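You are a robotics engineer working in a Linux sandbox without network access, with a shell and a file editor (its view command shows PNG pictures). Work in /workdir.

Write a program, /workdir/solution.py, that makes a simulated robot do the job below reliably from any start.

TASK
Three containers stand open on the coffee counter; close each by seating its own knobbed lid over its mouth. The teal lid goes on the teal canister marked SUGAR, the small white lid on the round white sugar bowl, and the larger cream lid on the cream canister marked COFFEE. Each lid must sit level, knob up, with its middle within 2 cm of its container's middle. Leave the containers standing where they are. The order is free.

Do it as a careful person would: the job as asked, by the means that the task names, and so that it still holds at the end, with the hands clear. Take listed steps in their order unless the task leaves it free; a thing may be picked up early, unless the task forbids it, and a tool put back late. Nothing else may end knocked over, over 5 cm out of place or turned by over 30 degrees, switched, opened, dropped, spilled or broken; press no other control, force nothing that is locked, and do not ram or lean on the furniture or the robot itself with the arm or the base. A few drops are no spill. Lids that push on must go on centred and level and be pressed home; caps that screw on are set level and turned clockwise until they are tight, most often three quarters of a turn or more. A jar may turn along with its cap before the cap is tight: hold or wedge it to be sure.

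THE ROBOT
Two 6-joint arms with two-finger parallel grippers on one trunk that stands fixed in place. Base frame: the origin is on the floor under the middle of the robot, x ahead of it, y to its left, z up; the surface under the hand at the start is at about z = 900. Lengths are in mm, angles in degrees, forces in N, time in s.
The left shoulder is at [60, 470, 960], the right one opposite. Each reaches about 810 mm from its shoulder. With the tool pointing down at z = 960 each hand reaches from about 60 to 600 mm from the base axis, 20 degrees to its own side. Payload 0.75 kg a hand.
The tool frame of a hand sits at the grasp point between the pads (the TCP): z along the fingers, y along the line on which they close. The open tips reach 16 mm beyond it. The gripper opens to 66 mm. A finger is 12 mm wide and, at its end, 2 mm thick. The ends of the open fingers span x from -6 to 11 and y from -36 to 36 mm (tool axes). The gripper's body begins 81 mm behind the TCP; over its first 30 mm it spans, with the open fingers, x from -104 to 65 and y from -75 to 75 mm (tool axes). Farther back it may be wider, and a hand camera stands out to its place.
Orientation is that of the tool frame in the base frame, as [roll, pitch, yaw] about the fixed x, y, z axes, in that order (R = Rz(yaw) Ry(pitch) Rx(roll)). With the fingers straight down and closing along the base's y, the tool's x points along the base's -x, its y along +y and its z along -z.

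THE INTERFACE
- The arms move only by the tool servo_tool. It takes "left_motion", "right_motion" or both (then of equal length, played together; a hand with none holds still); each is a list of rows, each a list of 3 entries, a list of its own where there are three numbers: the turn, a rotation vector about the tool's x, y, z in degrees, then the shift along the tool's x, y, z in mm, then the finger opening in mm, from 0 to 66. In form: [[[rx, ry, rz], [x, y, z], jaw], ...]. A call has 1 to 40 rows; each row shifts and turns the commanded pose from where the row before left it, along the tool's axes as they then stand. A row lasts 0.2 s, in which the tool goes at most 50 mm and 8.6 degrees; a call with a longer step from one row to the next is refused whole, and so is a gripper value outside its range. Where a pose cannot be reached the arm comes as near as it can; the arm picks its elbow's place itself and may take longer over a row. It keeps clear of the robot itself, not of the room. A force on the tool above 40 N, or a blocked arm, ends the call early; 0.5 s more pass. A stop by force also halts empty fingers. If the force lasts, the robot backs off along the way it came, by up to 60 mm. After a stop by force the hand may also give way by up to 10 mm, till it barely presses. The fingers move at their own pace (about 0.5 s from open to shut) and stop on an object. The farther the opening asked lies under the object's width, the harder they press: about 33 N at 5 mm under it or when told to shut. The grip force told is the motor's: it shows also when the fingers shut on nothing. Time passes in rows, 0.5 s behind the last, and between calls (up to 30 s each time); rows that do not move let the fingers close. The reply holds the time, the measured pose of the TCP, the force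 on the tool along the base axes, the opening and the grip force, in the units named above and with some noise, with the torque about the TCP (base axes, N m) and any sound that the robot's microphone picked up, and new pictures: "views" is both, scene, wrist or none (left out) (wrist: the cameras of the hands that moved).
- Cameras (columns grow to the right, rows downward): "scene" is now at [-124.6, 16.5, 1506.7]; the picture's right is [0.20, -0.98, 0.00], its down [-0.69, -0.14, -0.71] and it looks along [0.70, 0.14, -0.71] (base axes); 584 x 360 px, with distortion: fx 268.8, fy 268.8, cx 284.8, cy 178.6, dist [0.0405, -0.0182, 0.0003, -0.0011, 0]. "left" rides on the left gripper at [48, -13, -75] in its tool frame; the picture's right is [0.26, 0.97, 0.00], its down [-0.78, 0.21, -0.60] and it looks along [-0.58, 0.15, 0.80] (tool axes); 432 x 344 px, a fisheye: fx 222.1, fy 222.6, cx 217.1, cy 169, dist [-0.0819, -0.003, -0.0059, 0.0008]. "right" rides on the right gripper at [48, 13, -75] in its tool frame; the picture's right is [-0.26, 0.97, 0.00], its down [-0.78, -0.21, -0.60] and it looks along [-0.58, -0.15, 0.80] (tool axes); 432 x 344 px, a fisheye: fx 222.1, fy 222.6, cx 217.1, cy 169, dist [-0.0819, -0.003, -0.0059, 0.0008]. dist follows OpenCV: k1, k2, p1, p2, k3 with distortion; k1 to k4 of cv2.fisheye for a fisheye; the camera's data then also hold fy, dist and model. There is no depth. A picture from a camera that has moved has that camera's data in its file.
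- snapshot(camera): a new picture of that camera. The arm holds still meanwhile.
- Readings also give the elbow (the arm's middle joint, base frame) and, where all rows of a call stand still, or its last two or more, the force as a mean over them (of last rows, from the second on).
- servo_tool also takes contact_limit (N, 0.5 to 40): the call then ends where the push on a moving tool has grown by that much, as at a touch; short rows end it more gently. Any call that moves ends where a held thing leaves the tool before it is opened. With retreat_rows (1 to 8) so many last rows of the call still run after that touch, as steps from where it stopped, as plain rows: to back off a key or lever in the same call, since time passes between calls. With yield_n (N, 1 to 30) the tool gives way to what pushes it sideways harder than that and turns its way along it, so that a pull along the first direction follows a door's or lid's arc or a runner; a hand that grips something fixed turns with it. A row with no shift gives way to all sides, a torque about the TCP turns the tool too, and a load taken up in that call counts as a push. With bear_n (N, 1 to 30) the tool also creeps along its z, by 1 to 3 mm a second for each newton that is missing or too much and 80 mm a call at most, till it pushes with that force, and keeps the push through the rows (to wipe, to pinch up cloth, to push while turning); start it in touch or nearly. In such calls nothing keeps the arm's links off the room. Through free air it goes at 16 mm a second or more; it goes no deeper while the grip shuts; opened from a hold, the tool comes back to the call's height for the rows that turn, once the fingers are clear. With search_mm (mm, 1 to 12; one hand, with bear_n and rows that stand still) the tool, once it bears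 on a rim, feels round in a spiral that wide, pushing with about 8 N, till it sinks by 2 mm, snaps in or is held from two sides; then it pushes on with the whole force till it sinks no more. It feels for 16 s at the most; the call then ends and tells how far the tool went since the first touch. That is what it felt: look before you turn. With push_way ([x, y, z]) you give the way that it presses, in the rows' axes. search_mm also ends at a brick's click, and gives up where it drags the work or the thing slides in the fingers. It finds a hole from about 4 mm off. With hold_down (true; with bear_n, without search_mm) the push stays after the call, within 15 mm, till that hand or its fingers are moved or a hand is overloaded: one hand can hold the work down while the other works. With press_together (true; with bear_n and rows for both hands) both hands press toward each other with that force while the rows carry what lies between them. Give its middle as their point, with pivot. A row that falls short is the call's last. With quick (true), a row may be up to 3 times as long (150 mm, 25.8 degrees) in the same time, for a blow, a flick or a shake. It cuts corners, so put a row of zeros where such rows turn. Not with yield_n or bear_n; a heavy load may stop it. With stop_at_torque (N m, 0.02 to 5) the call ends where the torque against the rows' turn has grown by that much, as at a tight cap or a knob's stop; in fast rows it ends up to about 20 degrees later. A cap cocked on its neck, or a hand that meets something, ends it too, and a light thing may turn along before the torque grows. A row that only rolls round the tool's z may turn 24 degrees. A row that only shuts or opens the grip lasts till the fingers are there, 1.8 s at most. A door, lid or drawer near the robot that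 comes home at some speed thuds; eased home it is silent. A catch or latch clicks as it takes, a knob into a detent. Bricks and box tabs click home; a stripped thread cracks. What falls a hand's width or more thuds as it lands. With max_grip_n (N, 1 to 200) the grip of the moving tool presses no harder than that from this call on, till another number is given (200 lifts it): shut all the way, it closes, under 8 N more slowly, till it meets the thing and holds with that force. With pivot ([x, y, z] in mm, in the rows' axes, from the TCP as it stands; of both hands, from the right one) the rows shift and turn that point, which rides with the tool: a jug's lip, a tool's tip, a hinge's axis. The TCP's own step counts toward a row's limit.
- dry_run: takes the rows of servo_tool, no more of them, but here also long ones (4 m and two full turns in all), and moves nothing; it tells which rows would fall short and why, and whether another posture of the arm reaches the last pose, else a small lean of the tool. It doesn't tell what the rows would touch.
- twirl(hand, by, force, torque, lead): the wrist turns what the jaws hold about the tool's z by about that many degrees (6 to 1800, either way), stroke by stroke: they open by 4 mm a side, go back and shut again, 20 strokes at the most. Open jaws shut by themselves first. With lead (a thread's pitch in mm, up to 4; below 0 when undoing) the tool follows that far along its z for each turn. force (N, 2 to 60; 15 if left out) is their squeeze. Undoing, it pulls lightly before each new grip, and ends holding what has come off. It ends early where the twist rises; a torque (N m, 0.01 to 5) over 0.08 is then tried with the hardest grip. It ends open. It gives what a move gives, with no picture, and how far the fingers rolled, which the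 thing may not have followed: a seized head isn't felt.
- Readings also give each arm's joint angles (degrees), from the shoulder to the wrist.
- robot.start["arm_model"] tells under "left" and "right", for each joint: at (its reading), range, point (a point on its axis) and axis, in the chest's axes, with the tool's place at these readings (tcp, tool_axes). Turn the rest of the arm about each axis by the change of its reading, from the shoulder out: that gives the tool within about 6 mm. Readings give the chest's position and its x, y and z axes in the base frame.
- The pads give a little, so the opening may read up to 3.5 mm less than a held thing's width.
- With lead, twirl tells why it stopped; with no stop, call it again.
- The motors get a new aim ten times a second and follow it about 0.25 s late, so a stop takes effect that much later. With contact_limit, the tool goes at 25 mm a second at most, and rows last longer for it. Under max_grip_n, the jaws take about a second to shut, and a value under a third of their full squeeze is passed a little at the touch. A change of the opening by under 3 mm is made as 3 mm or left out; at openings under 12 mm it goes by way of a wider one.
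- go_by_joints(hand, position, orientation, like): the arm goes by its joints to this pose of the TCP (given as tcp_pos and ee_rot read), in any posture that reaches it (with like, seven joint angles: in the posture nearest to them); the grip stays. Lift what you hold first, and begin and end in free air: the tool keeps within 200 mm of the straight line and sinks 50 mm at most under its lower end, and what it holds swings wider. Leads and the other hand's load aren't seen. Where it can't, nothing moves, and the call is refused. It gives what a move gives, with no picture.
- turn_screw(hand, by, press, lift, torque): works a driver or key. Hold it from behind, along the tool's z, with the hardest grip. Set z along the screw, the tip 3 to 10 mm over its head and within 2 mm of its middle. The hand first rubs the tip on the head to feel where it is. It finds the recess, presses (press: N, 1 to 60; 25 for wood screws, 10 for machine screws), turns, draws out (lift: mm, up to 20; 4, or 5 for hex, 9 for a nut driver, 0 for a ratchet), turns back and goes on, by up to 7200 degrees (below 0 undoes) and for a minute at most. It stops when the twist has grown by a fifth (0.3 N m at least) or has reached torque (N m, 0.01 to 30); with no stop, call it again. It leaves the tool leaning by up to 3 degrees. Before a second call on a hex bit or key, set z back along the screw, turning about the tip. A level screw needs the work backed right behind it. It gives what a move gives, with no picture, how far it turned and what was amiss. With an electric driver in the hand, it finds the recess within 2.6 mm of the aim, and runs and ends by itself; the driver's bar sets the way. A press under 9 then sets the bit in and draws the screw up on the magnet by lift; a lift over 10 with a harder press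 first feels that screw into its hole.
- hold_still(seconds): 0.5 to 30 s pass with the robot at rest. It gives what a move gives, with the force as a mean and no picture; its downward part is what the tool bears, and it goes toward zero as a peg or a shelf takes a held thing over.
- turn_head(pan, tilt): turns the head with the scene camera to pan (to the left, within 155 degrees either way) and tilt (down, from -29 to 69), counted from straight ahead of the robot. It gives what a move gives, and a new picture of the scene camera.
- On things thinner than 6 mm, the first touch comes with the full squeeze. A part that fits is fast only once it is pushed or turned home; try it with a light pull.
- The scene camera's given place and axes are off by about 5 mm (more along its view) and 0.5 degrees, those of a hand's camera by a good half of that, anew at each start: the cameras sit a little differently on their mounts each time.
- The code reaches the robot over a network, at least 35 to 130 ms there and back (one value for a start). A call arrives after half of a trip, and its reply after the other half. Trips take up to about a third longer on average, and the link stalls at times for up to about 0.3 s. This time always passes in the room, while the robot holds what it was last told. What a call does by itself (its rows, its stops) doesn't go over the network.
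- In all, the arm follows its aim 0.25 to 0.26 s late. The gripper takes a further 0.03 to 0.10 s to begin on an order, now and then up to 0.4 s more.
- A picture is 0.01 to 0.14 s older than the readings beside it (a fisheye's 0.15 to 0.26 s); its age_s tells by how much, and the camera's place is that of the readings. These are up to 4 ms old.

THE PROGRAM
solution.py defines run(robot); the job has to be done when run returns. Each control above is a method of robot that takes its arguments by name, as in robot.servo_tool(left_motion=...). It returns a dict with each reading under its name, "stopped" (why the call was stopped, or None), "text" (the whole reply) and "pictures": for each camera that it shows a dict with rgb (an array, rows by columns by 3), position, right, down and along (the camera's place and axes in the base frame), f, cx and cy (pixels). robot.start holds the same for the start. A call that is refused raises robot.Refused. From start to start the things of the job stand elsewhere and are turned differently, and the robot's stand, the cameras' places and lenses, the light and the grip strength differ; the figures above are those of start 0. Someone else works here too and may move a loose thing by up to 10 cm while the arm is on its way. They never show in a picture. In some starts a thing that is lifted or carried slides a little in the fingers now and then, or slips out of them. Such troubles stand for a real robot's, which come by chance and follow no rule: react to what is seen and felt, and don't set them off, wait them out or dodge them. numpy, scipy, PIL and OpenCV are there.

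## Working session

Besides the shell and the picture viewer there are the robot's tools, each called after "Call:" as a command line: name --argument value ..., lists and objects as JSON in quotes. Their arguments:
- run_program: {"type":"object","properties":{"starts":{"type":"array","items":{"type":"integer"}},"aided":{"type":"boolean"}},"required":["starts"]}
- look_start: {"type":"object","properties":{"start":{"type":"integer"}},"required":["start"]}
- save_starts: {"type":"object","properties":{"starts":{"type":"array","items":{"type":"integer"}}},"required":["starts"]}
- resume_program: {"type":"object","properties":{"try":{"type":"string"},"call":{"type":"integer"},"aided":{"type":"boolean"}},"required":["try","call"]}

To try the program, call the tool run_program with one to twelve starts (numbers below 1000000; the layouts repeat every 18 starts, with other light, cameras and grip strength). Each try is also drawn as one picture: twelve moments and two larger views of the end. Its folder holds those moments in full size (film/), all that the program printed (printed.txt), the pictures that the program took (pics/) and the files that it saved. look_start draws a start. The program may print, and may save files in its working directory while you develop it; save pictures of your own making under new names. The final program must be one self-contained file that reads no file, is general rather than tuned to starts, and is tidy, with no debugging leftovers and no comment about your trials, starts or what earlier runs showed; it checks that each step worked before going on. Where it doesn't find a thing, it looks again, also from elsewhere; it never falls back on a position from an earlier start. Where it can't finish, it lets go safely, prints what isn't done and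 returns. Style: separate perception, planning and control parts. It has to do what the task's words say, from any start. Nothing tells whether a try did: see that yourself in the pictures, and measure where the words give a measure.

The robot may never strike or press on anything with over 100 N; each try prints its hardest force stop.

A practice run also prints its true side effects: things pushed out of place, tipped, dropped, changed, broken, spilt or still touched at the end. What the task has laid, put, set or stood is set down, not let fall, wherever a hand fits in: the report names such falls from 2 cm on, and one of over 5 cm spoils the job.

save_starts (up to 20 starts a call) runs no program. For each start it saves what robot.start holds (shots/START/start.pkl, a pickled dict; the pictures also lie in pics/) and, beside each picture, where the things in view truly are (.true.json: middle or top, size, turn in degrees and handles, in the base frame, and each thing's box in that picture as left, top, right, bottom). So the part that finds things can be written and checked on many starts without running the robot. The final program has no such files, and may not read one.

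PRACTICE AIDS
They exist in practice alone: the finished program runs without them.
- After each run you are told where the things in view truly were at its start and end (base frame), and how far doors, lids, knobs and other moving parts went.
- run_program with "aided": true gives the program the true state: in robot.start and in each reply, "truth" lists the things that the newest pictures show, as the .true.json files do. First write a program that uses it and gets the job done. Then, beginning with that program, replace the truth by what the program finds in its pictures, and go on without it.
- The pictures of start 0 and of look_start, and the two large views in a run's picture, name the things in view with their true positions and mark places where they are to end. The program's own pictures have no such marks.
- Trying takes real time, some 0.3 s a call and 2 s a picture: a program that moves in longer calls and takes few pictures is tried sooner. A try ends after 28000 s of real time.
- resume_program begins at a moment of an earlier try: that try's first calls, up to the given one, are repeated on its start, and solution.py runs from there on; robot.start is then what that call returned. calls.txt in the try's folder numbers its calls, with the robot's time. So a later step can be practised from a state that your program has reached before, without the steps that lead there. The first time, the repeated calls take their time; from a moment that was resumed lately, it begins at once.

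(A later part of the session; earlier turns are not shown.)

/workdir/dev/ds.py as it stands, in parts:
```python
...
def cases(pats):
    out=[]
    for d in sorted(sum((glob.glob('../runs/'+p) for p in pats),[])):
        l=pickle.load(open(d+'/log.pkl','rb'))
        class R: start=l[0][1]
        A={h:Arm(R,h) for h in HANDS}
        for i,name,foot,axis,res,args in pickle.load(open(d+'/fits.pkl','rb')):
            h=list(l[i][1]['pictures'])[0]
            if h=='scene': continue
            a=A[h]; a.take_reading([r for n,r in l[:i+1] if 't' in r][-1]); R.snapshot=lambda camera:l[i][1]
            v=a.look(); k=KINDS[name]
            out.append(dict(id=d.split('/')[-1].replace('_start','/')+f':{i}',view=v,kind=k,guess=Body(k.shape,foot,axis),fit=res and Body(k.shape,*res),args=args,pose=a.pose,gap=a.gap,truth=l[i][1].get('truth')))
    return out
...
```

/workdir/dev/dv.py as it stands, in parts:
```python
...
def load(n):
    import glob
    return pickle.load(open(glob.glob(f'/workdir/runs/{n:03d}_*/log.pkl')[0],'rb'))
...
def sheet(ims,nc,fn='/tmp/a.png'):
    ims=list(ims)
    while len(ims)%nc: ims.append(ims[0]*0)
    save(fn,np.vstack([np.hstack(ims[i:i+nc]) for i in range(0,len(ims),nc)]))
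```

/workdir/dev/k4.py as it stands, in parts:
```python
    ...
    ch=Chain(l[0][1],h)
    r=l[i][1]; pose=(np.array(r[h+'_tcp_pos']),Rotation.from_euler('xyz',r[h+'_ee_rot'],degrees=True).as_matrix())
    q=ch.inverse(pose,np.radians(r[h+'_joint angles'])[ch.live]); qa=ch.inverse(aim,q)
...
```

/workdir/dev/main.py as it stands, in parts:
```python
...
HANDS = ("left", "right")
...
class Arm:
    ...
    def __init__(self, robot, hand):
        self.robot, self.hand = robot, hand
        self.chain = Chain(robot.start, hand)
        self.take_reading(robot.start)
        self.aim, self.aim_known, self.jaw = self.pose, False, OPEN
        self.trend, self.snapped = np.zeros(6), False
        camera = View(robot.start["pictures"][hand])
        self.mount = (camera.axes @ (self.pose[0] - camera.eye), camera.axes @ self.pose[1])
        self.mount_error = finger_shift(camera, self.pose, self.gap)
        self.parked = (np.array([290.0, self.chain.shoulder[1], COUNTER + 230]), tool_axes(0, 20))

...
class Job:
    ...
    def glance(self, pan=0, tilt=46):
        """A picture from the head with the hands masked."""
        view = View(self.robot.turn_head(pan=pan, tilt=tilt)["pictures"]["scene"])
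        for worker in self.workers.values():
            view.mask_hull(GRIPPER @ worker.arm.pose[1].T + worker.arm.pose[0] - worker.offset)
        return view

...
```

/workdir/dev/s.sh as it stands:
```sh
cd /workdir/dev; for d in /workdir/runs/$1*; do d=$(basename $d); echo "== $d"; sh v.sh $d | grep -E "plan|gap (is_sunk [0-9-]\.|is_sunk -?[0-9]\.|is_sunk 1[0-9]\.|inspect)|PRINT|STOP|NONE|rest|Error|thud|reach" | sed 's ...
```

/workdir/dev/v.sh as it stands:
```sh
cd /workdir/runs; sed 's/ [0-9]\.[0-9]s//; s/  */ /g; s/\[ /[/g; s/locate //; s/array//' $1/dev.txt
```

Call:
run_program --starts '[2,3,5,6,9,10]' --aided true

```text
start 2: the program ran to its end; ended at 248 s after 158 calls; force stops 0; side effects: none; picture: runs/011_start2/film.png
truly, at the start (base frame, mm): lid middle [320.0, 150.0, 922.0], turned -90.0 degrees; canister middle [330.0, 19.0, 945.0], turned 48.0 degrees; sugar bowl lid middle [296.0, -191.0, 918.0], turned -93.0 degrees; sugar bowl middle [487.0, -81.0, 932.0], turned -155.0 degrees; lid middle [320.0, -350.0, 922.0], turned -90.0 degrees; canister middle [453.0, -251.0, 945.0], turned -95.0 degrees; blue latte cup middle [526.0, 334.0, 932.0], turned 110.0 degrees; grind button middle [646.0, 374.0, 1168.0], slid to -0.0 (shut 0.0, open 2.0); power button middle [652.0, 374.0, 1192.0], slid to -0.0 (shut 0.0, open 2.0); dose dial middle [643.0, 331.0, 1176.0], turned to 60.0 degrees (shut 0.0, open 60.0); bar cloth middle [568.0, -403.0, 901.0], its own corners [[489.0, -318.0, 901.0], [484.0, -477.0, 901.0], [643.0, -484.0, 903.0], [648.0, -325.0, 901.0]], 100% lying open; tumbler middle [635.0, 560.0, 946.0], turned -90.0 degrees; program button middle [649.0, 286.0, 1180.0], slid to -0.0 (shut 0.0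, open 2.0); portafilter middle [635.0, 286.0, 1104.0], turned -104.0 degrees; one-cup button middle [649.0, 255.0, 1180.0], slid to -0.0 (shut 0.0, open 2.0); drip tray middle [674.0, 331.0, 935.0], turned -90.0 degrees
truly, at the end (base frame, mm): lid middle [333.0, 20.0, 998.0], turned -98.0 degrees; canister middle [333.0, 20.0, 945.0], turned 49.0 degrees; sugar bowl lid middle [488.0, -80.0, 976.0], turned -92.0 degrees; sugar bowl middle [487.0, -81.0, 932.0], turned -156.0 degrees; lid middle [454.0, -250.0, 998.0], turned -86.0 degrees; canister middle [454.0, -250.0, 945.0], turned -95.0 degrees; blue latte cup middle [526.0, 334.0, 932.0], turned 110.0 degrees; bar cloth middle [568.0, -403.0, 901.0], its own corners [[489.0, -318.0, 901.0], [484.0, -477.0, 901.0], [643.0, -484.0, 903.0], [648.0, -325.0, 901.0]], 100% lying open; grind button middle [646.0, 374.0, 1168.0], slid to -0.0 (shut 0.0, open 2.0); power button middle [652.0, 374.0, 1192.0], slid to -0.0 (shut 0.0, open 2.0); dose dial middle [643.0, 331.0, 1176.0], turned to 60.0 degrees (shut 0.0, open 60.0); milk jug middle [515.0, 186.0, 955.0], turned -118.0 degrees; program button middle [649.0, 286.0, 1180.0], slid to -0.0 (shut 0.0, open 2.0); tumbler middle [635.0, 560.0, 946.0], turned -90.0 degrees; one-cup button middle [649.0, 255.0, 1180.0], slid to -0.0 (shut 0.0, open 2.0); portafilter middle [635.0, 286.0, 1104.0], turned -104.0 degrees
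truly, parts that move: grind button slides from 0 (shut) to 2 (open) mm: -0 at the start, -0 to -0 on the way, -0 at the end; power button slides from 0 (shut) to 2 (open) mm: -0 at the start, -0 to -0 on the way, -0 at the end; dose dial turns from 0 (shut) to 60 (open) degrees: 60 at the start, 60 to 60 on the way, 60 at the end; program button slides from 0 (shut) to 2 (open) mm: -0 at the start, -0 to -0 on the way, -0 at the end; one-cup button slides from 0 (shut) to 2 (open) mm: -0 at the start, -0 to -0 on the way, -0 at the end; steam wand turns from 0 (shut) to 45 (open) degrees: -0 at the start, -0 to -0 on the way, -0 at the end; steam dial turns from 0 (shut) to 60 (open) degrees: 0 at the start, 0 to 0 on the way, 0 at the end; two-cup button slides from 0 (shut) to 2 (open) mm: -0 at the start, -0 to -0 on the way, -0 at the end
sugar bowl: the white lid is not where it was

start 3: the program ran to its end; ended at 218 s after 141 calls; force stops 0; side effects: none; picture: runs/011_start3/film.png
truly, at the start (base frame, mm): lid middle [370.0, 150.0, 922.0], turned -90.0 degrees; canister middle [460.0, 60.0, 945.0], turned -90.0 degrees; sugar bowl lid middle [402.0, -195.0, 918.0], turned 80.0 degrees; sugar bowl middle [483.0, -63.0, 932.0], turned -105.0 degrees; lid middle [370.0, -350.0, 922.0], turned -90.0 degrees; canister middle [574.0, -254.0, 945.0], turned -103.0 degrees; milk jug middle [565.0, 187.0, 955.0], turned -118.0 degrees; blue latte cup middle [576.0, 334.0, 932.0], turned 110.0 degrees; steam wand middle [707.0, 204.0, 1097.0], turned to -0.0 degrees (shut 0.0, open 45.0); two-cup button middle [699.0, 224.0, 1180.0], slid to -0.0 (shut 0.0, open 2.0); top coffee cabinet drawer middle [505.0, 250.0, 771.0],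 slid to 0.0 (shut 0.0, open 475.0)
truly, at the end (base frame, mm): lid middle [460.0, 59.0, 997.0], turned -89.0 degrees; canister middle [459.0, 59.0, 945.0], turned -90.0 degrees; sugar bowl lid middle [485.0, -62.0, 976.0], turned 86.0 degrees; sugar bowl middle [484.0, -62.0, 932.0], turned -105.0 degrees; lid middle [576.0, -254.0, 998.0], turned -88.0 degrees; canister middle [576.0, -254.0, 945.0], turned -103.0 degrees; blue latte cup middle [576.0, 334.0, 932.0], turned 110.0 degrees; bar cloth middle [618.0, -403.0, 901.0], its own corners [[539.0, -318.0, 901.0], [534.0, -477.0, 901.0], [693.0, -484.0, 903.0], [698.0, -325.0, 901.0]], 100% lying open; grind button middle [696.0, 374.0, 1168.0], slid to -0.0 (shut 0.0, open 2.0); power button middle [702.0, 374.0, 1192.0], slid to -0.0 (shut 0.0, open 2.0); dose dial middle [693.0, 331.0, 1176.0], turned to 60.0 degrees (shut 0.0, open 60.0); milk jug middle [565.0, 187.0, 955.0], turned -118.0 degrees; tumbler middle [685.0, 560.0, 946.0], turned -90.0 degrees
truly, parts that move: steam wand turns from 0 (shut) to 45 (open) degrees: -0 at the start, -0 to -0 on the way, -0 at the end; two-cup button slides from 0 (shut) to 2 (open) mm: -0 at the start, -0 to -0 on the way, -0 at the end; top coffee cabinet drawer slides from 0 (shut) to 475 (open) mm: 0 at the start, 0 to 0 on the way, 0 at the end; grind button slides from 0 (shut) to 2 (open) mm: -0 at the start, -0 to -0 on the way, -0 at the end; power button slides from 0 (shut) to 2 (open) mm: -0 at the start, -0 to -0 on the way, -0 at the end; dose dial turns from 0 (shut) to 60 (open) degrees: 60 at the start, 60 to 60 on the way, 60 at the end; steam dial turns from 0 (shut) to 60 (open) degrees: 0 at the start, 0 to 0 on the way, 0 at the end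; one-cup button slides from 0 (shut) to 2 (open) mm: -0 at the start, -0 to -0 on the way, -0 at the end

start 5: the program ran to its end; ended at 279 s after 172 calls; force stops 0; side effects: none; picture: runs/011_start5/film.png
truly, at the start (base frame, mm): lid middle [320.0, 200.0, 922.0], turned -90.0 degrees; canister middle [513.0, 75.0, 945.0], turned -80.0 degrees; sugar bowl lid middle [278.0, -86.0, 918.0], turned -104.0 degrees; sugar bowl middle [516.0, -67.0, 932.0], turned -115.0 degrees; lid middle [320.0, -300.0, 922.0], turned -90.0 degrees; canister middle [519.0, -200.0, 945.0], turned 75.0 degrees; milk jug middle [515.0, 237.0, 955.0], turned -118.0 degrees; bar cloth middle [568.0, -353.0, 901.0], its own corners [[489.0, -268.0, 901.0], [484.0, -427.0, 901.0], [643.0, -434.0, 903.0], [648.0, -275.0, 901.0]], 100% lying open; two-cup button middle [649.0, 274.0, 1180.0], slid to -0.0 (shut 0.0, open 2.0); steam wand middle [657.0, 254.0, 1097.0], turned to -0.0 degrees (shut 0.0, open 45.0); blue latte cup middle [526.0, 384.0, 932.0], turned 110.0 degrees; one-cup button middle [649.0, 305.0, 1180.0], slid to -0.0 (shut 0.0, open 2.0)
truly, at the end (base frame, mm): lid middle [516.0, 76.0, 997.0], turned -88.0 degrees; canister middle [516.0, 76.0, 945.0], turned -79.0 degrees; sugar bowl lid middle [516.0, -66.0, 976.0], turned -108.0 degrees; sugar bowl middle [516.0, -67.0, 932.0], turned -114.0 degrees; lid middle [519.0, -201.0, 998.0], turned -94.0 degrees; canister middle [519.0, -201.0, 945.0], turned 75.0 degrees; blue latte cup middle [526.0, 384.0, 932.0], turned 110.0 degrees; grind button middle [646.0, 424.0, 1168.0], slid to -0.0 (shut 0.0, open 2.0); dose dial middle [643.0, 381.0, 1176.0], turned to 60.0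 degrees (shut 0.0, open 60.0); power button middle [652.0, 424.0, 1192.0], slid to -0.0 (shut 0.0, open 2.0); milk jug middle [515.0, 237.0, 955.0], turned -118.0 degrees; bar cloth middle [568.0, -353.0, 901.0], its own corners [[489.0, -268.0, 901.0], [484.0, -427.0, 901.0], [643.0, -434.0, 903.0], [648.0, -275.0, 901.0]], 100% lying open; program button middle [649.0, 336.0, 1180.0], slid to -0.0 (shut 0.0, open 2.0); one-cup button middle [649.0, 305.0, 1180.0], slid to -0.0 (shut 0.0, open 2.0); portafilter middle [635.0, 336.0, 1104.0], turned -104.0 degrees; two-cup button middle [649.0, 274.0, 1180.0], slid to -0.0 (shut 0.0, open 2.0)
truly, parts that move: two-cup button slides from 0 (shut) to 2 (open) mm: -0 at the start, -0 to -0 on the way, -0 at the end; steam wand turns from 0 (shut) to 45 (open) degrees: -0 at the start, -0 to -0 on the way, -0 at the end; one-cup button slides from 0 (shut) to 2 (open) mm: -0 at the start, -0 to -0 on the way, -0 at the end; grind button slides from 0 (shut) to 2 (open) mm: -0 at the start, -0 to -0 on the way, -0 at the end; dose dial turns from 0 (shut) to 60 (open) degrees: 60 at the start, 60 to 60 on the way, 60 at the end; power button slides from 0 (shut) to 2 (open) mm: -0 at the start, -0 to -0 on the way, -0 at the end; program button slides from 0 (shut) to 2 (open) mm: -0 at the start, -0 to -0 on the way, -0 at the end; steam dial turns from 0 (shut) to 60 (open) degrees: 0 at the start, 0 to 0 on the way, 0 at the end
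SUGAR canister: stopped in row 7 (left hand): the held thing left the tool; the commanded pose is now the meas

start 6: the program ran to its end; ended at 1092 s after 659 calls; force stops 1, the hardest at 51 N; side effects: none; picture: runs/011_start6/film.png
truly, at the start (base frame, mm): lid middle [320.0, 250.0, 922.0], turned -90.0 degrees; canister middle [484.0, 106.0, 945.0], turned -103.0 degrees; sugar bowl lid middle [275.0, -4.0, 918.0], turned 118.0 degrees; sugar bowl middle [422.0, -44.0, 932.0], turned 81.0 degrees; lid middle [320.0, -250.0, 922.0], turned -90.0 degrees; canister middle [410.0, -160.0, 945.0], turned -90.0 degrees; milk jug middle [515.0, 287.0, 955.0], turned -118.0 degrees; bar cloth middle [568.0, -303.0, 901.0], its own corners [[489.0, -218.0, 901.0], [484.0, -377.0, 901.0], [643.0, -384.0, 903.0], [648.0, -225.0, 901.0]], 100% lying open; steam wand middle [657.0, 304.0, 1097.0], turned to -0.0 degrees (shut 0.0, open 45.0); two-cup button middle [649.0, 324.0, 1180.0], slid to -0.0 (shut 0.0, open 2.0); blue latte cup middle [526.0, 434.0, 932.0], turned 110.0 degrees
truly, at the end (base frame, mm): lid middle [493.0, 105.0, 998.0], turned -91.0 degrees; canister middle [493.0, 105.0, 945.0], turned -102.0 degrees; sugar bowl lid middle [421.0, -44.0, 976.0], turned 107.0 degrees; sugar bowl middle [422.0, -44.0, 932.0], turned 81.0 degrees; lid middle [415.0, -159.0, 1004.0], turned -92.0 degrees; canister middle [417.0, -156.0, 945.0], turned -91.0 degrees; blue latte cup middle [526.0, 434.0, 932.0], turned 110.0 degrees; milk jug middle [515.0, 287.0, 955.0], turned -118.0 degrees; dose dial middle [647.0, 437.0, 1176.0], turned to 60.0 degrees (shut 0.0, open 60.0); grind button middle [650.0, 480.0, 1168.0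], slid to -0.0 (shut 0.0, open 2.0); power button middle [657.0, 480.0, 1192.0], slid to -0.0 (shut 0.0, open 2.0); program button middle [652.0, 392.0, 1180.0], slid to -0.0 (shut 0.0, open 2.0); one-cup button middle [651.0, 361.0, 1180.0], slid to -0.0 (shut 0.0, open 2.0); two-cup button middle [650.0, 330.0, 1180.0], slid to -0.0 (shut 0.0, open 2.0); bar cloth middle [568.0, -303.0, 901.0], its own corners [[489.0, -218.0, 901.0], [484.0, -377.0, 901.0], [643.0, -384.0, 903.0], [648.0, -225.0, 901.0]], 100% lying open; portafilter middle [638.0, 391.0, 1104.0], turned -104.0 degrees
truly, parts that move: steam wand turns from 0 (shut) to 45 (open) degrees: -0 at the start, -0 to -0 on the way, -0 at the end; two-cup button slides from 0 (shut) to 2 (open) mm: -0 at the start, -0 to -0 on the way, -0 at the end; grind button slides from 0 (shut) to 2 (open) mm: -0 at the start, -0 to -0 on the way, -0 at the end; dose dial turns from 0 (shut) to 60 (open) degrees: 60 at the start, 60 to 60 on the way, 60 at the end; power button slides from 0 (shut) to 2 (open) mm: -0 at the start, -0 to -0 on the way, -0 at the end; program button slides from 0 (shut) to 2 (open) mm: -0 at the start, -0 to -0 on the way, -0 at the end; one-cup button slides from 0 (shut) to 2 (open) mm: -0 at the start, -0 to -0 on the way, -0 at the end; steam dial turns from 0 (shut) to 60 (open) degrees: 0 at the start, 0 to 0 on the way, 0 at the end
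sugar bowl: the white lid is not where it was
COFFEE canister: the cream lid is not found
COFFEE canister: the cream lid is not where it was
SUGAR canister: the teal lid does not sink in
SUGAR canister: the teal lid does not sink in
COFFEE canister: the COFFEE canister is not under the lid
COFFEE canister: the COFFEE canister is not under the lid
COFFEE canister: the COFFEE canister is not under the lid
Not done: the COFFEE canister is not closed with the cream lid.

start 9: the program ran to its end; ended at 217 s after 138 calls; force stops 0; side effects: none; picture: runs/011_start9/film.png
truly, at the start (base frame, mm): lid middle [320.0, 200.0, 922.0], turned -90.0 degrees; canister middle [363.0, -6.0, 945.0], turned 58.0 degrees; sugar bowl lid middle [283.0, -169.0, 918.0], turned -122.0 degrees; sugar bowl middle [498.0, -55.0, 932.0], turned -171.0 degrees; lid middle [320.0, -300.0, 922.0], turned -90.0 degrees; canister middle [485.0, -198.0, 945.0], turned 156.0 degrees; milk jug middle [515.0, 236.0, 955.0], turned -118.0 degrees; bar cloth middle [568.0, -353.0, 901.0], its own corners [[489.0, -268.0, 901.0], [484.0, -427.0, 901.0], [643.0, -434.0, 903.0], [648.0, -275.0, 901.0]], 100% lying open; steam wand middle [657.0, 253.0, 1097.0], turned to -0.0 degrees (shut 0.0, open 45.0); two-cup button middle [649.0, 274.0, 1180.0], slid to -0.0 (shut 0.0, open 2.0); blue latte cup middle [526.0, 384.0, 932.0], turned 110.0 degrees; one-cup button middle [649.0, 305.0, 1180.0], slid to -0.0 (shut 0.0, open 2.0)
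truly, at the end (base frame, mm): lid middle [364.0, -8.0, 997.0], turned -102.0 degrees; canister middle [365.0, -8.0, 945.0], turned 58.0 degrees; sugar bowl lid middle [500.0, -53.0, 976.0], turned -111.0 degrees; sugar bowl middle [500.0, -54.0, 932.0], turned -170.0 degrees; lid middle [487.0, -199.0, 998.0], turned -90.0 degrees; canister middle [487.0, -199.0, 945.0], turned 156.0 degrees; blue latte cup middle [526.0, 384.0, 932.0], turned 110.0 degrees; grind button middle [646.0, 424.0, 1168.0], slid to -0.0 (shut 0.0, open 2.0); milk jug middle [515.0, 236.0, 955.0], turned -118.0 degrees; dose dial middle [643.0, 381.0, 1176.0], turned to 60.0 degrees (shut 0.0, open 60.0); power button middle [652.0, 424.0, 1192.0], slid to -0.0 (shut 0.0, open 2.0); bar cloth middle [568.0, -353.0, 901.0], its own corners [[489.0, -268.0, 901.0], [484.0, -427.0, 901.0], [643.0, -434.0, 903.0], [648.0, -275.0, 901.0]], 100% lying open; program button middle [649.0, 336.0, 1180.0], slid to -0.0 (shut 0.0, open 2.0); one-cup button middle [649.0, 305.0, 1180.0], slid to -0.0 (shut 0.0, open 2.0); portafilter middle [635.0, 336.0, 1104.0], turned -104.0 degrees; two-cup button middle [649.0, 274.0, 1180.0], slid to -0.0 (shut 0.0, open 2.0)
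truly, parts that move: steam wand turns from 0 (shut) to 45 (open) degrees: -0 at the start, -0 to -0 on the way, -0 at the end; two-cup button slides from 0 (shut) to 2 (open) mm: -0 at the start, -0 to -0 on the way, -0 at the end; one-cup button slides from 0 (shut) to 2 (open) mm: -0 at the start, -0 to -0 on the way, -0 at the end; grind button slides from 0 (shut) to 2 (open) mm: -0 at the start, -0 to -0 on the way, -0 at the end; dose dial turns from 0 (shut) to 60 (open) degrees: 60 at the start, 60 to 60 on the way, 60 at the end; power button slides from 0 (shut) to 2 (open) mm: -0 at the start, -0 to -0 on the way, -0 at the end; program button slides from 0 (shut) to 2 (open) mm: -0 at the start, -0 to -0 on the way, -0 at the end; steam dial turns from 0 (shut) to 60 (open) degrees: 0 at the start, 0 to 0 on the way, 0 at the end

start 10: the program ran to its end; ended at 226 s after 138 calls; force stops 0; side effects: none; picture: runs/011_start10/film.png
truly, at the start (base frame, mm): lid middle [320.0, 250.0, 922.0], turned -90.0 degrees; canister middle [466.0, 129.0, 945.0], turned -27.0 degrees; sugar bowl lid middle [280.0, 79.0, 918.0], turned 26.0 degrees; sugar bowl middle [421.0, -23.0, 932.0], turned 143.0 degrees; lid middle [320.0, -250.0, 922.0], turned -90.0 degrees; canister middle [410.0, -160.0, 945.0], turned -90.0 degrees; milk jug middle [515.0, 286.0, 955.0], turned -118.0 degrees; bar cloth middle [568.0, -303.0, 901.0], its own corners [[489.0, -218.0, 901.0], [484.0, -377.0, 901.0], [643.0, -384.0, 903.0], [648.0, -225.0, 901.0]], 100% lying open; steam wand middle [657.0, 303.0, 1097.0], turned to -0.0 degrees (shut 0.0, open 45.0); two-cup button middle [649.0, 324.0, 1180.0], slid to -0.0 (shut 0.0, open 2.0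); blue latte cup middle [526.0, 434.0, 932.0], turned 110.0 degrees
truly, at the end (base frame, mm): lid middle [467.0, 129.0, 998.0], turned -89.0 degrees; canister middle [467.0, 129.0, 945.0], turned -27.0 degrees; sugar bowl lid middle [422.0, -24.0, 976.0], turned 33.0 degrees; sugar bowl middle [421.0, -23.0, 932.0], turned 143.0 degrees; lid middle [411.0, -159.0, 998.0], turned -88.0 degrees; canister middle [411.0, -159.0, 945.0], turned -90.0 degrees; blue latte cup middle [526.0, 434.0, 932.0], turned 110.0 degrees; milk jug middle [515.0, 286.0, 955.0], turned -118.0 degrees; grind button middle [646.0, 474.0, 1168.0], slid to -0.0 (shut 0.0, open 2.0); dose dial middle [643.0, 431.0, 1176.0], turned to 60.0 degrees (shut 0.0, open 60.0); power button middle [652.0, 474.0, 1192.0], slid to -0.0 (shut 0.0, open 2.0); program button middle [649.0, 386.0, 1180.0], slid to -0.0 (shut 0.0, open 2.0); one-cup button middle [649.0, 355.0, 1180.0], slid to -0.0 (shut 0.0, open 2.0); two-cup button middle [649.0, 324.0, 1180.0], slid to -0.0 (shut 0.0, open 2.0); portafilter middle [635.0, 386.0, 1104.0], turned -104.0 degrees; bar cloth middle [568.0, -303.0, 901.0], its own corners [[489.0, -218.0, 901.0], [484.0, -377.0, 901.0], [643.0, -384.0, 903.0], [648.0, -225.0, 901.0]], 100% lying open
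truly, parts that move: steam wand turns from 0 (shut) to 45 (open) degrees: -0 at the start, -0 to -0 on the way, -0 at the end; two-cup button slides from 0 (shut) to 2 (open) mm: -0 at the start, -0 to -0 on the way, -0 at the end; grind button slides from 0 (shut) to 2 (open) mm: -0 at the start, -0 to -0 on the way, -0 at the end; dose dial turns from 0 (shut) to 60 (open) degrees: 60 at the start, 60 to 60 on the way, 60 at the end; power button slides from 0 (shut) to 2 (open) mm: -0 at the start, -0 to -0 on the way, -0 at the end; program button slides from 0 (shut) to 2 (open) mm: -0 at the start, -0 to -0 on the way, -0 at the end; one-cup button slides from 0 (shut) to 2 (open) mm: -0 at the start, -0 to -0 on the way, -0 at the end; steam dial turns from 0 (shut) to 60 (open) degrees: 0 at the start, 0 to 0 on the way, 0 at the end
```

```bash
cd /workdir/dev && sh v.sh 011_start6 | grep -vE " (settle|lower|press) " | cut -c1-170 | sed -n '1,125p'
```

```text
 0 mount [0.2 -1.6 0.3]
 0 mount [4.2 -0.9 -0.8]
 5 found teal li [327. 247.] 0.88; COFFEE [413. -155.] 0.85; sugar b [426. -42.] 0.83; white l [283. -2.] 0.78; SUGAR c [488. 106.] 0.75; cream l [323. -243.] 0.62
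 5 found milk ju [521. 289.] 0.64
 5 plan white lid ('left', 36, 0.3, [0, 0]) t 12.10
 7 sugar bowl [414. -36. 887.7] d [-12.3 6.1 -12.3] ax [5.2 -0.9] 0.79 true [422.0, -44.0, 932.0] 0
 9 sugar bowl [419.3 -37.1 893.4] d [-0.3 -0.1 2.4] ax [4.4 0.1] 0.86 true [422.0, -44.0, 932.0] 0
 11 sugar bowl [420.8 -36.7 892.6] d [0.5 0.4 -0.7] ax [4.4 0.1] 0.88 true [422.0, -44.0, 932.0] 0
 13 white lid [277.4 5.2 890.1] d [-0.1 0.2 -0.4] ax [5.3 -1.5] 0.84 true [275.0, -4.0, 918.0] 0
 15 white lid NONE [281.7 4. 893.1] true [323.0, -60.0, 918.0] 0
 15 PRINT sugar bowl: the white lid is not where it was
 17 found teal li [327. 247.] 0.88; COFFEE [413. -155.] 0.85; sugar b [426. -42.] 0.84; white l [329. -56.] 0.77; SUGAR c [488. 106.] 0.75; cream l [323. -243.] 0.63
 17 found milk ju [521. 289.] 0.65
 17 plan white lid ('left', 36, 2.0, [30, 30]) t 41.20
 19 white lid [328.5 -43.8 886. ] d [9.4 10.1 -2.3] ax [4.4 -1.5] 0.85 true [323.0, -60.0, 918.0] 0
 19 plan white lid ('right', 24, 0.3, [0, 15]) t 49.60
 22 sugar bowl [422.1 -50.6 893.4] d [-4.2 -8.4 -6.6] ax [1.3 3. ] 0.76 true [422.0, -44.0, 932.0] 0
 22 plan white lid ('left', 36, 1.3, [30, 0]) t 62.40
 25 sugar bowl [415.1 -36.7 888. ] d [3.1 -1.9 -2. ] ax [5.7 -0.5] 0.80 true [422.0, -44.0, 932.0] 0
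 27 sugar bowl [419.6 -37.1 893.1] d [-0.9 0.1 1.8] ax [4.3 0.1] 0.85 true [422.0, -44.0, 932.0] 0
 29 sugar bowl [420.8 -36.7 892.8] d [0.1 0.3 -0. ] ax [4.4 0.2] 0.83 true [422.0, -44.0, 932.0] 0
 31 white lid [329.8 -44.8 887.8] d [5.4 8.9 -2.9] ax [3.9 -1.3] 0.86 true [323.0, -60.0, 918.0] 0
 33 white lid [331.1 -47.7 891.2] d [-2. -1.8 -0. ] ax [3.6 -0.4] 0.85 true [323.0, -60.0, 918.0] 0
 36 white lid [332.5 -47.1 891.6] d [0.4 0.7 0.6] ax [3.9 -0.4] 0.91 true [323.0, -60.0, 918.0] 0
 39 white lid [333. -47.2 891.7] d [0. -0. -0.] ax [3.7 -0.6] 0.87 true [323.0, -60.0, 918.0] 0
 41 white lid [333.8 -46.4 891.7] d [0.7 0.6 1.9] ax [4.1 -0.9] 0.90 true [324.0, -59.0, 918.0] 0 | knob [2.2 0.8 7.9] gap 18.4
 41 gap is_sunk -66.06 1.13 [-91.5 -9.9 -60. ]
 43 white lid [331. -46.3 977.3] d [-0.1 0. 0.1] ax [4.7 -0.2] 0.83 true [324.0, -57.0, 1004.0] 0 | knob [2.4 0.9 7.7] gap 18.4
 45 white lid [424.5 -35.7 980.3] d [0.2 0.8 0.1] ax [3.6 -0.7] 0.90 true [420.0, -43.0, 1005.0] 2 | knob [2.6 0.8 7.3] gap 18.4
 46 moved False 42 [0.1 0.1 0. ] 0.86
 47 white lid [424.5 -35.7 980.3] d [-0. 0. -0.] ax [3.7 -0.8] 0.91 true [420.0, -43.0, 1005.0] 2 | knob [2.6 0.8 7.4] gap 18.4
 47 rim [0. -0.5 0. ]
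 51 white lid [424.8 -37.4 961.1] d [-0.4 0.2 -3.7] ax [4.7 -0.1] 0.93 true [421.0, -45.0, 986.0] 1 | knob [5. 0.9 10.2] gap 18.4
 51 rim [-0.3 0.1 0. ]
 60 white lid [424.9 -36.8 951. ] d [-0.7 0.7 -0.3] ax [5.4 -0.4] 0.84 true [421.0, -45.0, 976.0] 0 | knob [5.4 0.9 10.4] gap 18.4
 60 gap is_sunk 0.10 1.15 [0. 0.2 -0.7]
 65 white lid [422.8 -37.8 950.1] d [-2.2 -0.8 -1.6] ax [4.8 -0.3] 0.81 true [421.0, -44.0, 976.0] 0
 65 gap inspect -1.31 0.65 [-2.2 -0.8 -1.6]
 67 found teal li [327. 247.] 0.89; COFFEE [413. -155.] 0.86; sugar b* [427. -42.] 0.84; SUGAR c [488. 106.] 0.76; cream l [323. -243.] 0.62
 67 found milk ju [521. 289.] 0.65
 67 plan cream lid ('right', 30, 0.0, [0, 0]) t 136.30
 69 COFFEE canister [411.3 -164.1 893.8] d [-1.9 -9.4 -6.2] ax [0.5 0.7] 0.88 true [410.0, -160.0, 945.0] 0
 71 COFFEE canister [412.2 -162.2 895.1] d [0.4 1.2 0.8] ax [-0. -0.2] 0.87 true [410.0, -160.0, 945.0] 0
 74 COFFEE canister [411.9 -162.6 895.8] d [-0.2 -0.4 0.7] ax [0.3 0.3] 0.83 true [410.0, -160.0, 945.0] 0
 76 cream lid [322.1 -252.1 894.2] d [0.4 -0.9 -1.3] ax [0.7 0.8] 0.84 true [320.0, -250.0, 922.0] 0
 78 cream lid [322.2 -251.6 896. ] d [-0.6 -0.2 1. ] ax [0.7 0.7] 0.86 true [320.0, -250.0, 922.0] 0
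 81 cream lid [322.2 -251.3 896.2] d [-0.2 0.1 0.2] ax [0.7 0.7] 0.85 true [320.0, -250.0, 922.0] 0
 86 cream lid [322.2 -251.2 896.4] d [-0.1 0.1 0.2] ax [0.5 0.6] 0.86 true [320.0, -250.0, 922.0] 0
 88 cream lid [322.1 -250.8 896.6] d [0.5 -0.4 0.6] ax [0.3 0.4] 0.84 true [320.0, -250.0, 922.0] 0 | knob [4. -0.6 7.6] gap 19.7
 88 gap is_sunk -76.49 0.09 [-90.3 -88.7 -75.6]
 90 cream lid [324.4 -252.7 1000.8] d [2. -2. -7.2] ax [-2.6 3.5] 0.88 true [321.0, -250.0, 1027.0] 4 | knob [7.7 -0.5 13.8] gap 20.0
 92 cream lid [417.3 -165.5 1001. ] d [2.3 -2.2 -0.5] ax [-6.1 6.7] 0.82 true [412.0, -161.0, 1026.0] 9 | knob [8. -0.4 14.6] gap 19.7
 93 moved False 49 [-0.7 -0. 0. ] 0.83
 94 cream lid [417.2 -165.5 1001.1] d [-0. 0. 0.] ax [-6. 6.8] 0.82 true [412.0, -161.0, 1026.0] 9 | knob [8. -0.4 14.6] gap 19.7
 97 cream lid [412.5 -162.2 996.3] d [0.1 -0. -0. ] ax [0.2 0.4] 0.82 true [411.0, -161.0, 1022.0] 0 | knob [8. -0.4 14.7] gap 19.7
106 TEXT heard: snap
107 cream lid [412.6 -162.5 972.6] d [-0.6 -0.4 0.2] ax [1.4 0.7] 0.80 true [411.0, -162.0, 998.0] 1 | knob [7.7 -0.5 14.6] gap 19.7
107 gap is_sunk 1.44 1.11 [0.3 -0.3 0.5]
112 cream lid [413.6 -163.9 971.4] d [1.2 -1.7 -0.8] ax [0.2 0.8] 0.81 true [411.0, -161.0, 997.0] 0
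112 gap inspect -0.36 0.48 [1.2 -1.7 -0.8]
114 found teal li [327. 247.] 0.88; sugar b* [427. -42.] 0.84; COFFEE [488. 106.] 0.79
114 found milk ju [521. 289.] 0.65
116 plan cream lid ('right', 30, 0.0, [0, 0]) t 211.70
118 cream lid NONE [494.5 -186.7 895.1] true [411.0, -161.0, 997.0] 0
118 plan cream lid ('left', 42, 2.7, [-30, -30]) t 216.20
120 STOP stopped in row 17 (left hand): the force on the tool passed its limit at 51 N (the readings are from after the stop); the commanded pose is now the measured one
120 plan cream lid ('right', 30, 0.0, [0, 0]) t 227.30
124 cream lid NONE [496.4 -190.8 895.1] true [411.0, -161.0, 997.0] 0
124 plan cream lid ('left', 30, 0.0, [0, 0]) t 237.20
127 cream lid NONE [481.4 114.2 979.3] true [421.0, -44.0, 976.0] 0
127 plan cream lid ('left', 30, 0.0, [0, 0]) t 248.40
129 cream lid NONE [513.5 294.3 999.3] true [320.0, 250.0, 922.0] 0
129 plan cream lid ('left', 30, 0.0, [0, 0]) t 253.40
131 cream lid NONE [481.4 114.3 979.3] true [421.0, -44.0, 976.0] 0
131 PRINT COFFEE canister: the cream lid is not found
133 found teal li [327. 247.] 0.87; sugar b* [427. -42.] 0.84; COFFEE [488. 105.] 0.79; cream l [498. -180.] 0.68
133 found milk ju [519. 288.] 0.65
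133 plan cream lid ('right', 30, 0.0, [0, 0]) t 267.60
135 cream lid NONE [496.1 -188.7 895.1] true [411.0, -161.0, 997.0] 0
138 plan cream lid ('right', 30, 0.0, [0, 0]) t 283.80
140 cream lid NONE [494.6 -186.7 895.1] true [411.0, -161.0, 997.0] 0
140 plan cream lid ('right', 42, 0.8, [0, 0]) t 288.50
142 cream lid NONE [727.8 -425.3 894.8] true [411.0, -161.0, 997.0] 0
142 plan cream lid ('right', 30, 0.0, [0, 0]) t 295.90
144 cream lid NONE [496.3 -190.5 895.1] true [411.0, -161.0, 997.0] 0
144 plan cream lid ('left', 30, 0.0, [0, 0]) t 303.00
147 cream lid NONE [481.5 114.3 979.2] true [421.0, -44.0, 976.0] 0
147 plan cream lid ('left', 30, 0.0, [0, 0]) t 314.40
149 cream lid [528.3 297.7 980.5] d [16.2 4.1 -18.8] ax [13.7 -13.5] 0.55 true [320.0, 250.0, 922.0] 0
149 plan cream lid ('left', 30, 0.0, [0, 0]) t 319.60
151 COFFEE canister [470.9 105.7 889.1] d [-4.8 -10.2 -0.4] ax [4.3 1.6] 0.85 true [484.0, 106.0, 945.0] 0
151 plan cream lid ('left', 36, 0.1, [-1, 0]) t 324.60
153 COFFEE canister [474. 107.1 889.6] d [-3.7 -8. -0.4] ax [4.7 1.3] 0.83 true [484.0, 106.0, 945.0] 0
155 COFFEE canister [476.7 108.9 892.6] d [-1.5 0.6 0.9] ax [4.9 1. ] 0.83 true [484.0, 106.0, 945.0] 0
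158 COFFEE canister [479.1 109.5 892.4] d [0.9 0.3 -0.1] ax [4.6 1.2] 0.83 true [484.0, 106.0, 945.0] 0
160 cream lid NONE [530.2 293.9 982.4] true [320.0, 250.0, 922.0] 0
160 PRINT COFFEE canister: the cream lid is not where it was
162 found teal li [327. 247.] 0.87; sugar b* [427. -42.] 0.78; COFFEE [488. 106.] 0.78; cream l [498. -180.] 0.68
162 found milk ju [526. 291.] 0.59
162 plan teal lid ('left', 30, 0.0, [0, 0]) t 344.60
164 SUGAR canister [473.4 106.7 890.7] d [-0.3 -1.5 -0.1] ax [4.3 1.5] 0.87 true [484.0, 106.0, 945.0] 0
166 SUGAR canister [476.6 108.5 893. ] d [-0.8 0.3 1. ] ax [4.3 1. ] 0.86 true [484.0, 106.0, 945.0] 0
169 SUGAR canister [478.1 109.6 892.9] d [0.2 0.9 0.1] ax [4.4 0.9] 0.86 true [484.0, 106.0, 945.0] 0
171 teal lid [316. 252.2 891. ] d [-2.2 1.2 0.1] ax [4.4 1.2] 0.97 true [320.0, 250.0, 922.0] 0
173 teal lid [320.1 253.7 892.7] d [0.2 0.4 0.1] ax [3.9 1.1] 0.90 true [320.0, 250.0, 922.0] 0
177 teal lid [321.7 254.6 893.1] d [0.5 0.6 0.5] ax [3.7 1.1] 0.85 true [320.0, 250.0, 922.0] 0
180 teal lid [322.1 254.6 893.1] d [0.1 -0.2 0.1] ax [3.6 1. ] 0.85 true [320.0, 250.0, 922.0] 0
182 teal lid [323.4 255.5 892.6] d [0.6 0.5 -0.3] ax [4.2 0.5] 0.83 true [321.0, 250.0, 922.0] 0 | knob [3.1 0.9 9.5] gap 20.0
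182 gap is_sunk -85.63 0.54 [-160.6 144.7 -76.3]
184 teal lid [322.3 255.2 1004.3] d [-0.2 -0.1 0.3] ax [3.9 1.5] 0.89 true [323.0, 253.0, 1033.0] 0 | knob [3.6 1. 8.8] gap 20.0
186 teal lid [483. 110.1 1004.1] d [-2.5 -2.8 -0.6] ax [7.6 6.2] 0.86 true [483.0, 107.0, 1033.0] 6 | knob [4.2 1.1 9.7] gap 19.7
187 moved False 47 [-0.1 -0. 0. ] 0.95
188 teal lid [483. 110. 1004.1] d [0. -0. -0.] ax [7.5 6.3] 0.86 true [483.0, 107.0, 1033.0] 6 | knob [4.2 1.1 9.7] gap 19.7
191 teal lid [484.5 110.5 992.6] d [0. 0. -0.2] ax [4.7 0.8] 0.81 true [483.0, 104.0, 1023.0] 1 | knob [4.1 1.2 10. ] gap 19.7
203 teal lid [487.7 114.2 974. ] d [3.1 4.9 2.1] ax [-0.4 -6.3] 0.79 true [483.0, 105.0, 1004.0] 9 | knob [3.1 1.2 8.3] gap 19.7
203 gap is_sunk 13.02 8.69 [3.7 3.4 5.1]
203 gap seat 13.02 8.69 [3.7 3.4 5.1]
205 teal lid [488.1 114.3 993.1] d [-0.1 0. 0. ] ax [-0. -6.3] 0.81 true [485.0, 105.0, 1023.0] 9 | knob [3.1 1.2 8.2] gap 19.7
207 teal lid [484.4 109.5 993.1] d [-0.1 0.1 0.2] ax [4.6 0.2] 0.85 true [483.0, 104.0, 1022.0] 1 | knob [2.7 1.2 8.3] gap 19.7
214 teal lid [484.3 108.2 982.5] d [0. 0.1 -0.1] ax [4.3 0.5] 0.82 true [482.0, 103.0, 1012.0] 0 | knob [2.4 1. 8.6] gap 19.7
214 gap is_sunk 13.81 0.40 [0.3 -2.6 13.5]
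214 gap seat 13.81 0.40 [0.3 -2.6 13.5]
216 teal lid [484.5 107.6 1001.8] d [-0.1 0.1 0.1] ax [4.1 0.9] 0.87 true [483.0, 103.0, 1031.0] 1 | knob [2.8 1.1 8.3] gap 19.7
220 teal lid [482.5 105.5 990.6] d [0.1 0. -0. ] ax [4.4 1.2] 0.86 true [481.0, 101.0, 1020.0] 0 | knob [2.8 1.2 8.2] gap 19.7
227 teal lid [483.6 106.3 982.1] d [0.3 0.8 0.2] ax [4.1 -0.7] 0.85 true [481.0, 101.0, 1011.0] 2 | knob [2.3 1.1 8.4] gap 19.7
```

```bash
cd /workdir/dev && sh v.sh 011_start6 | sed -n '/^18[89]/,/^203/p' | cut -c1-100; sh s.sh 011 | grep -v -A0 xxxx | cut -c1-330 | grep -v "NONE\|start6" | head -40
cat > hs.py <<'E'
from main import *; from dv import *
import glob
def head_cases(pats):
    """parked head pictures with truth"""
    out=[]
    for d in sorted(sum((glob.glob('../runs/'+p) for p in pats),[])):
        l=pickle.load(open(d+'/log.pkl','rb'))
        for i,(n,r) in enumerate(l):
            if n=='turn_head':
                parked=all(abs(r[h+'_tcp_pos'][1])>420 for h in HANDS)
                out.append(dict(id=d.split('/')[-1].replace('_start','/')+f':{i}',pic=r['pictures']['scene'],truth=r.get('truth'),parked=parked,reply=r))
    return out
E
cat > f8.py <<'E'
from hs import *
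C=[c for c in head_cases(['011*']) if c['parked']]
ims=[]
for c in C:
    if c['id'] in ('011/6:114','011/3:5','011/5:5','011/10:5'):
        im=up(c['pic']['rgb'][40:250,130:460],3); cv2.putText(im,c['id'],(3,14),0,.5,(255,255,0),1); ims.append(im)
sheet(ims,2)
E
python3 f8.py
```

```text
188 teal lid [483. 110. 1004.1] d [0. -0. -0.] ax [7.5 6.3] 0.86 true [483.0, 107.0, 1033.0] 6 | kno
189 settle [1.2 -0.3 3.4] [0.2 -2.7 7.9] [-8. 8. -3.] 1047.90
190 settle [-0.5 -0.7 -0.4] [-0.4 -1. 3.9] [1. -0. 6.] 1042.30
191 teal lid [484.5 110.5 992.6] d [0. 0. -0.2] ax [4.7 0.8] 0.81 true [483.0, 104.0, 1023.0] 1 | kn
192 settle [-0.7 -0.4 -0.3] [0.4 -0.6 4.5] [2. -2. 5.] 1037.20
193 settle [-0.4 -0.2 -0.2] [1.4 0.2 4.7] [1. -2. 5.] 1035.60
194 lower [-0. 0.2 1. ] [1.4 0. 3.7] [1. -1. 6.] 1033.60
195 lower [1. -0.3 1.1] [0.5 0.3 2.6] [2. -2. 7.] 1031.70
196 lower [2.1 -0. 0.6] [-1.6 0.3 2. ] [8. -6. 10.] 1029.30
197 lower [0.6 1.1 -1.4] [-2.1 -0.7 3.4] [7. -7. 9.] 1024.90
198 lower [-0.2 0.1 2.4] [-1.8 -0.8 1. ] [5. -5. 9.] 1024.30
199 lower [-0.6 -2.4 0.3] [-0.8 2. 0.7] [9. -10. 14.] 1021.60
200 lower [-0.2 -1.9 2.9] [-0.6 4. -2.2] [9. -10. 14.] 1021.50
201 lower [-0.3 -1.7 2.9] [-0.3 5.7 -5. ] [7. -9. 12.] 1021.40
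202 lower [-0.6 -1.1 3. ] [0.3 6.9 -8. ] [-1. -4. 9.] 1021.40
203 teal lid [487.7 114.2 974. ] d [3.1 4.9 2.1] ax [-0.4 -6.3] 0.79 true [483.0, 105.0, 1004.0] 9 |
== 011_start10
 5 plan white lid ('left', 36, 0.3, [0, 0]) t 12.20| 41 sunk -0.14 0.98 [0.3 0.4 -0.8]| 46 insp 0.09 0.69 [0.5 0.1 -0.4]
  plan cream lid ('right', 30, 0.0, [0, 0]) t 83.50| 86 sunk 1.21 0.30 [0.2 0.7 1. ]| 91 insp 1.14 0.46 [1.1 2.4 0.9]
  plan teal lid ('left', 30, 0.0, [0, 0]) t 152.70|131 sunk 0.28 0.84 [1.9 0.1 -0.5]|136 insp -0.88 0.53 [0.9 -0.3 -1.4]|
== 011_start2
  plan white lid ('right', 18, 1.3, [0, 0]) t 34.80
  plan white lid ('right', 30, 0.0, [0, 0]) t 40.50
  plan white lid ('right', 24, 1.8, [0, 0]) t 45.10| 57 sunk 2.26 0.47 [0.6 0.1 1.9]| 62 insp 1.20 1.56 [0.1 2.1 0.2]
  plan cream lid ('right', 30, 0.0, [0, 0]) t 108.80|104 sunk 0.75 0.48 [1.4 -0.8 0.3]|109 insp 0.20 0.58 [1.2 2.4 -0.1]
  plan teal lid ('left', 30, 0.0, [0, 0]) t 177.60|151 sunk 0.95 0.72 [1.1 -2.1 0.2]|156 insp -0.02 0.44 [3.6 0.6 -0.4]|
== 011_start3
 5 plan white lid ('right', 30, 0.0, [0, 0]) t 11.70| 43 sunk 1.65 0.42 [0.7 1.3 1.3]| 48 insp 0.41 1.25 [1.6 0.2 -0.5]
  plan cream lid ('right', 30, 0.0, [0, 0]) t 80.80| 88 sunk 0.97 0.33 [2.3 1.4 0.6]| 93 insp -0.01 0.58 [1.8 -0.8 -0.5]
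  plan teal lid ('left', 30, 0.0, [0, 0]) t 149.80|134 sunk 0.54 0.72 [1.4 0.5 -0.2]|139 insp -1.47 0.24 [-1.2 -2.8 -1.5]|
== 011_start5
 5 plan white lid ('right', 30, 0.8, [0, 15]) t 11.50| 42 sunk 1.35 1.43 [-0.6 0.3 0.3]| 47 insp -1.32 0.94 [2.2 -0.5 -1.8]
  plan cream lid ('right', 30, 0.0, [0, 0]) t 81.50| 87 sunk 0.55 0.58 [-0.1 1. -0. ]| 92 insp -0.35 0.67 [1.1 -2.8 -0.7]
  plan teal lid ('left', 36, 0.3, [0, 0]) t 150.20|115 STOP stopped in row 7 (left hand): the held thing left the tool; the commanded pose is now the measured on|118 PRINT SUGAR canister: stopped in row 7 (left hand): the held thing left the tool; the commanded pose is no
  plan teal lid ('left', 30, 0.0, [0, 0]) t 196.20
  plan teal lid ('left', 36, 0.1, [0, 0]) t 202.50
  plan teal lid ('left', 36, 0.3, [0, 0]) t 208.60|165 sunk -0.45 0.41 [0.9 -2.1 -1. ]|170 insp -1.47 0.79 [3.2 2.4 -2.1]|
  plan white lid ('left', 36, 2.0, [30, 30]) t 41.20
  plan white lid ('right', 24, 0.3, [0, 15]) t 49.60
  plan white lid ('left', 36, 1.3, [30, 0]) t 62.40| 60 sunk 0.10 1.15 [0. 0.2 -0.7]| 65 insp -1.31 0.65 [-2.2 -0.8 -1.6]
  plan cream lid ('right', 30, 0.0, [0, 0]) t 136.30|107 sunk 1.44 1.11 [0.3 -0.3 0.5]|112 insp -0.36 0.48 [1.2 -1.7 -0.8]
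  plan cream lid ('left', 42, 2.7, [-30, -30]) t 216.20|120 STOP stopped in row 17 (left hand): the force on the tool passed its limit at 51 N (the readings are from 
  plan cream lid ('left', 30, 0.0, [0, 0]) t 314.40
  plan cream lid ('left', 30, 0.0, [0, 0]) t 319.60
  plan teal lid ('left', 30, 0.0, [0, 0]) t 344.60|203 sunk 13.02 8.69 [3.7 3.4 5.1]|214 sunk 13.81 0.40 [0.3 -2.6 13.5]|227 sunk 14.44 1.68 [-0.4 -4.5 13.1]|239 sunk 13.96 0.35 [0.8 -6.1 13.7]|251 sunk 14.34 1.17 [-3.4 -3.9 13.7]|263 sunk 15.02 1.68 [-2.5 -3.6 13.8]|276 sunk 14.60 1.83 [-5.6 -0.7 13.5]|288 sunk 14.82 1.74 [-7. 
  plan teal lid ('left', 30, 0.0, [0, 0]) t 563.50
  plan teal lid ('left', 30, 0.0, [0, 0]) t 569.80
  plan teal lid ('left', 30, 0.0, [0, 0]) t 575.90|351 sunk 12.96 0.64 [2.1 0. 12.3]|369 sunk 13.58 9.20 [6.8 0.7 5. ]|379 sunk 14.95 1.25 [-1.6 -4.4 14.1]|389 sunk 15.03 1.57 [-3.3 -3.6 14. ]|406 sunk 18.56 7.04 [-1.1 -0.5 12.5]|417 sunk 16.10 1.23 [-4.5 -2. 15.4]|428 sunk 16.55 1.49 [-5.8 0.7 15.7]|440 sunk 17.81 3.45 [-6.6 0.
  plan teal lid ('left', 30, 0.0, [0, 0]) t 786.70
  plan teal lid ('left', 30, 0.0, [0, 0]) t 792.80
  plan teal lid ('left', 30, 0.0, [0, 0]) t 799.20|503 sunk -0.09 0.46 [2.2 0.7 -0.7]|508 insp -0.66 0.46 [-2.4 -2.7 -0.8]
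  plan cream lid ('right', 30, 0.0, [0, 0]) t 868.00
  plan cream lid ('right', 30, 0.0, [0, 0]) t 874.50
  plan cream lid ('right', 30, 0.0, [0, 0]) t 878.10|553 sunk -8.50 0.34 [0.1 0.6 -8.8]|553 sunk -8.50 0.34 [0.1 0.6 -8.8]|554 rest [300. -180. 900.]|562 PRINT COFFEE canister: the COFFEE canister is not under the lid
  plan cream lid ('right', 30, 0.0, [0, 0]) t 947.90|598 rest [300. -180. 900.]|609 PRINT COFFEE canister: the COFFEE canister is not under the lid
  plan cream lid ('right', 30, 0.0, [0, 0]) t 1019.90|646 sunk -8.90 0.16 [-0.5 0.6 -9.1]|646 sunk -8.90 0.16 [-0.5 0.6 -9.1]|647 rest [300. -160. 900.]|657 PRINT COFFEE canister: the COFFEE canister is not under the lid|659 PRINT Not done: the COFFEE canister is not closed with the cream lid.|
```

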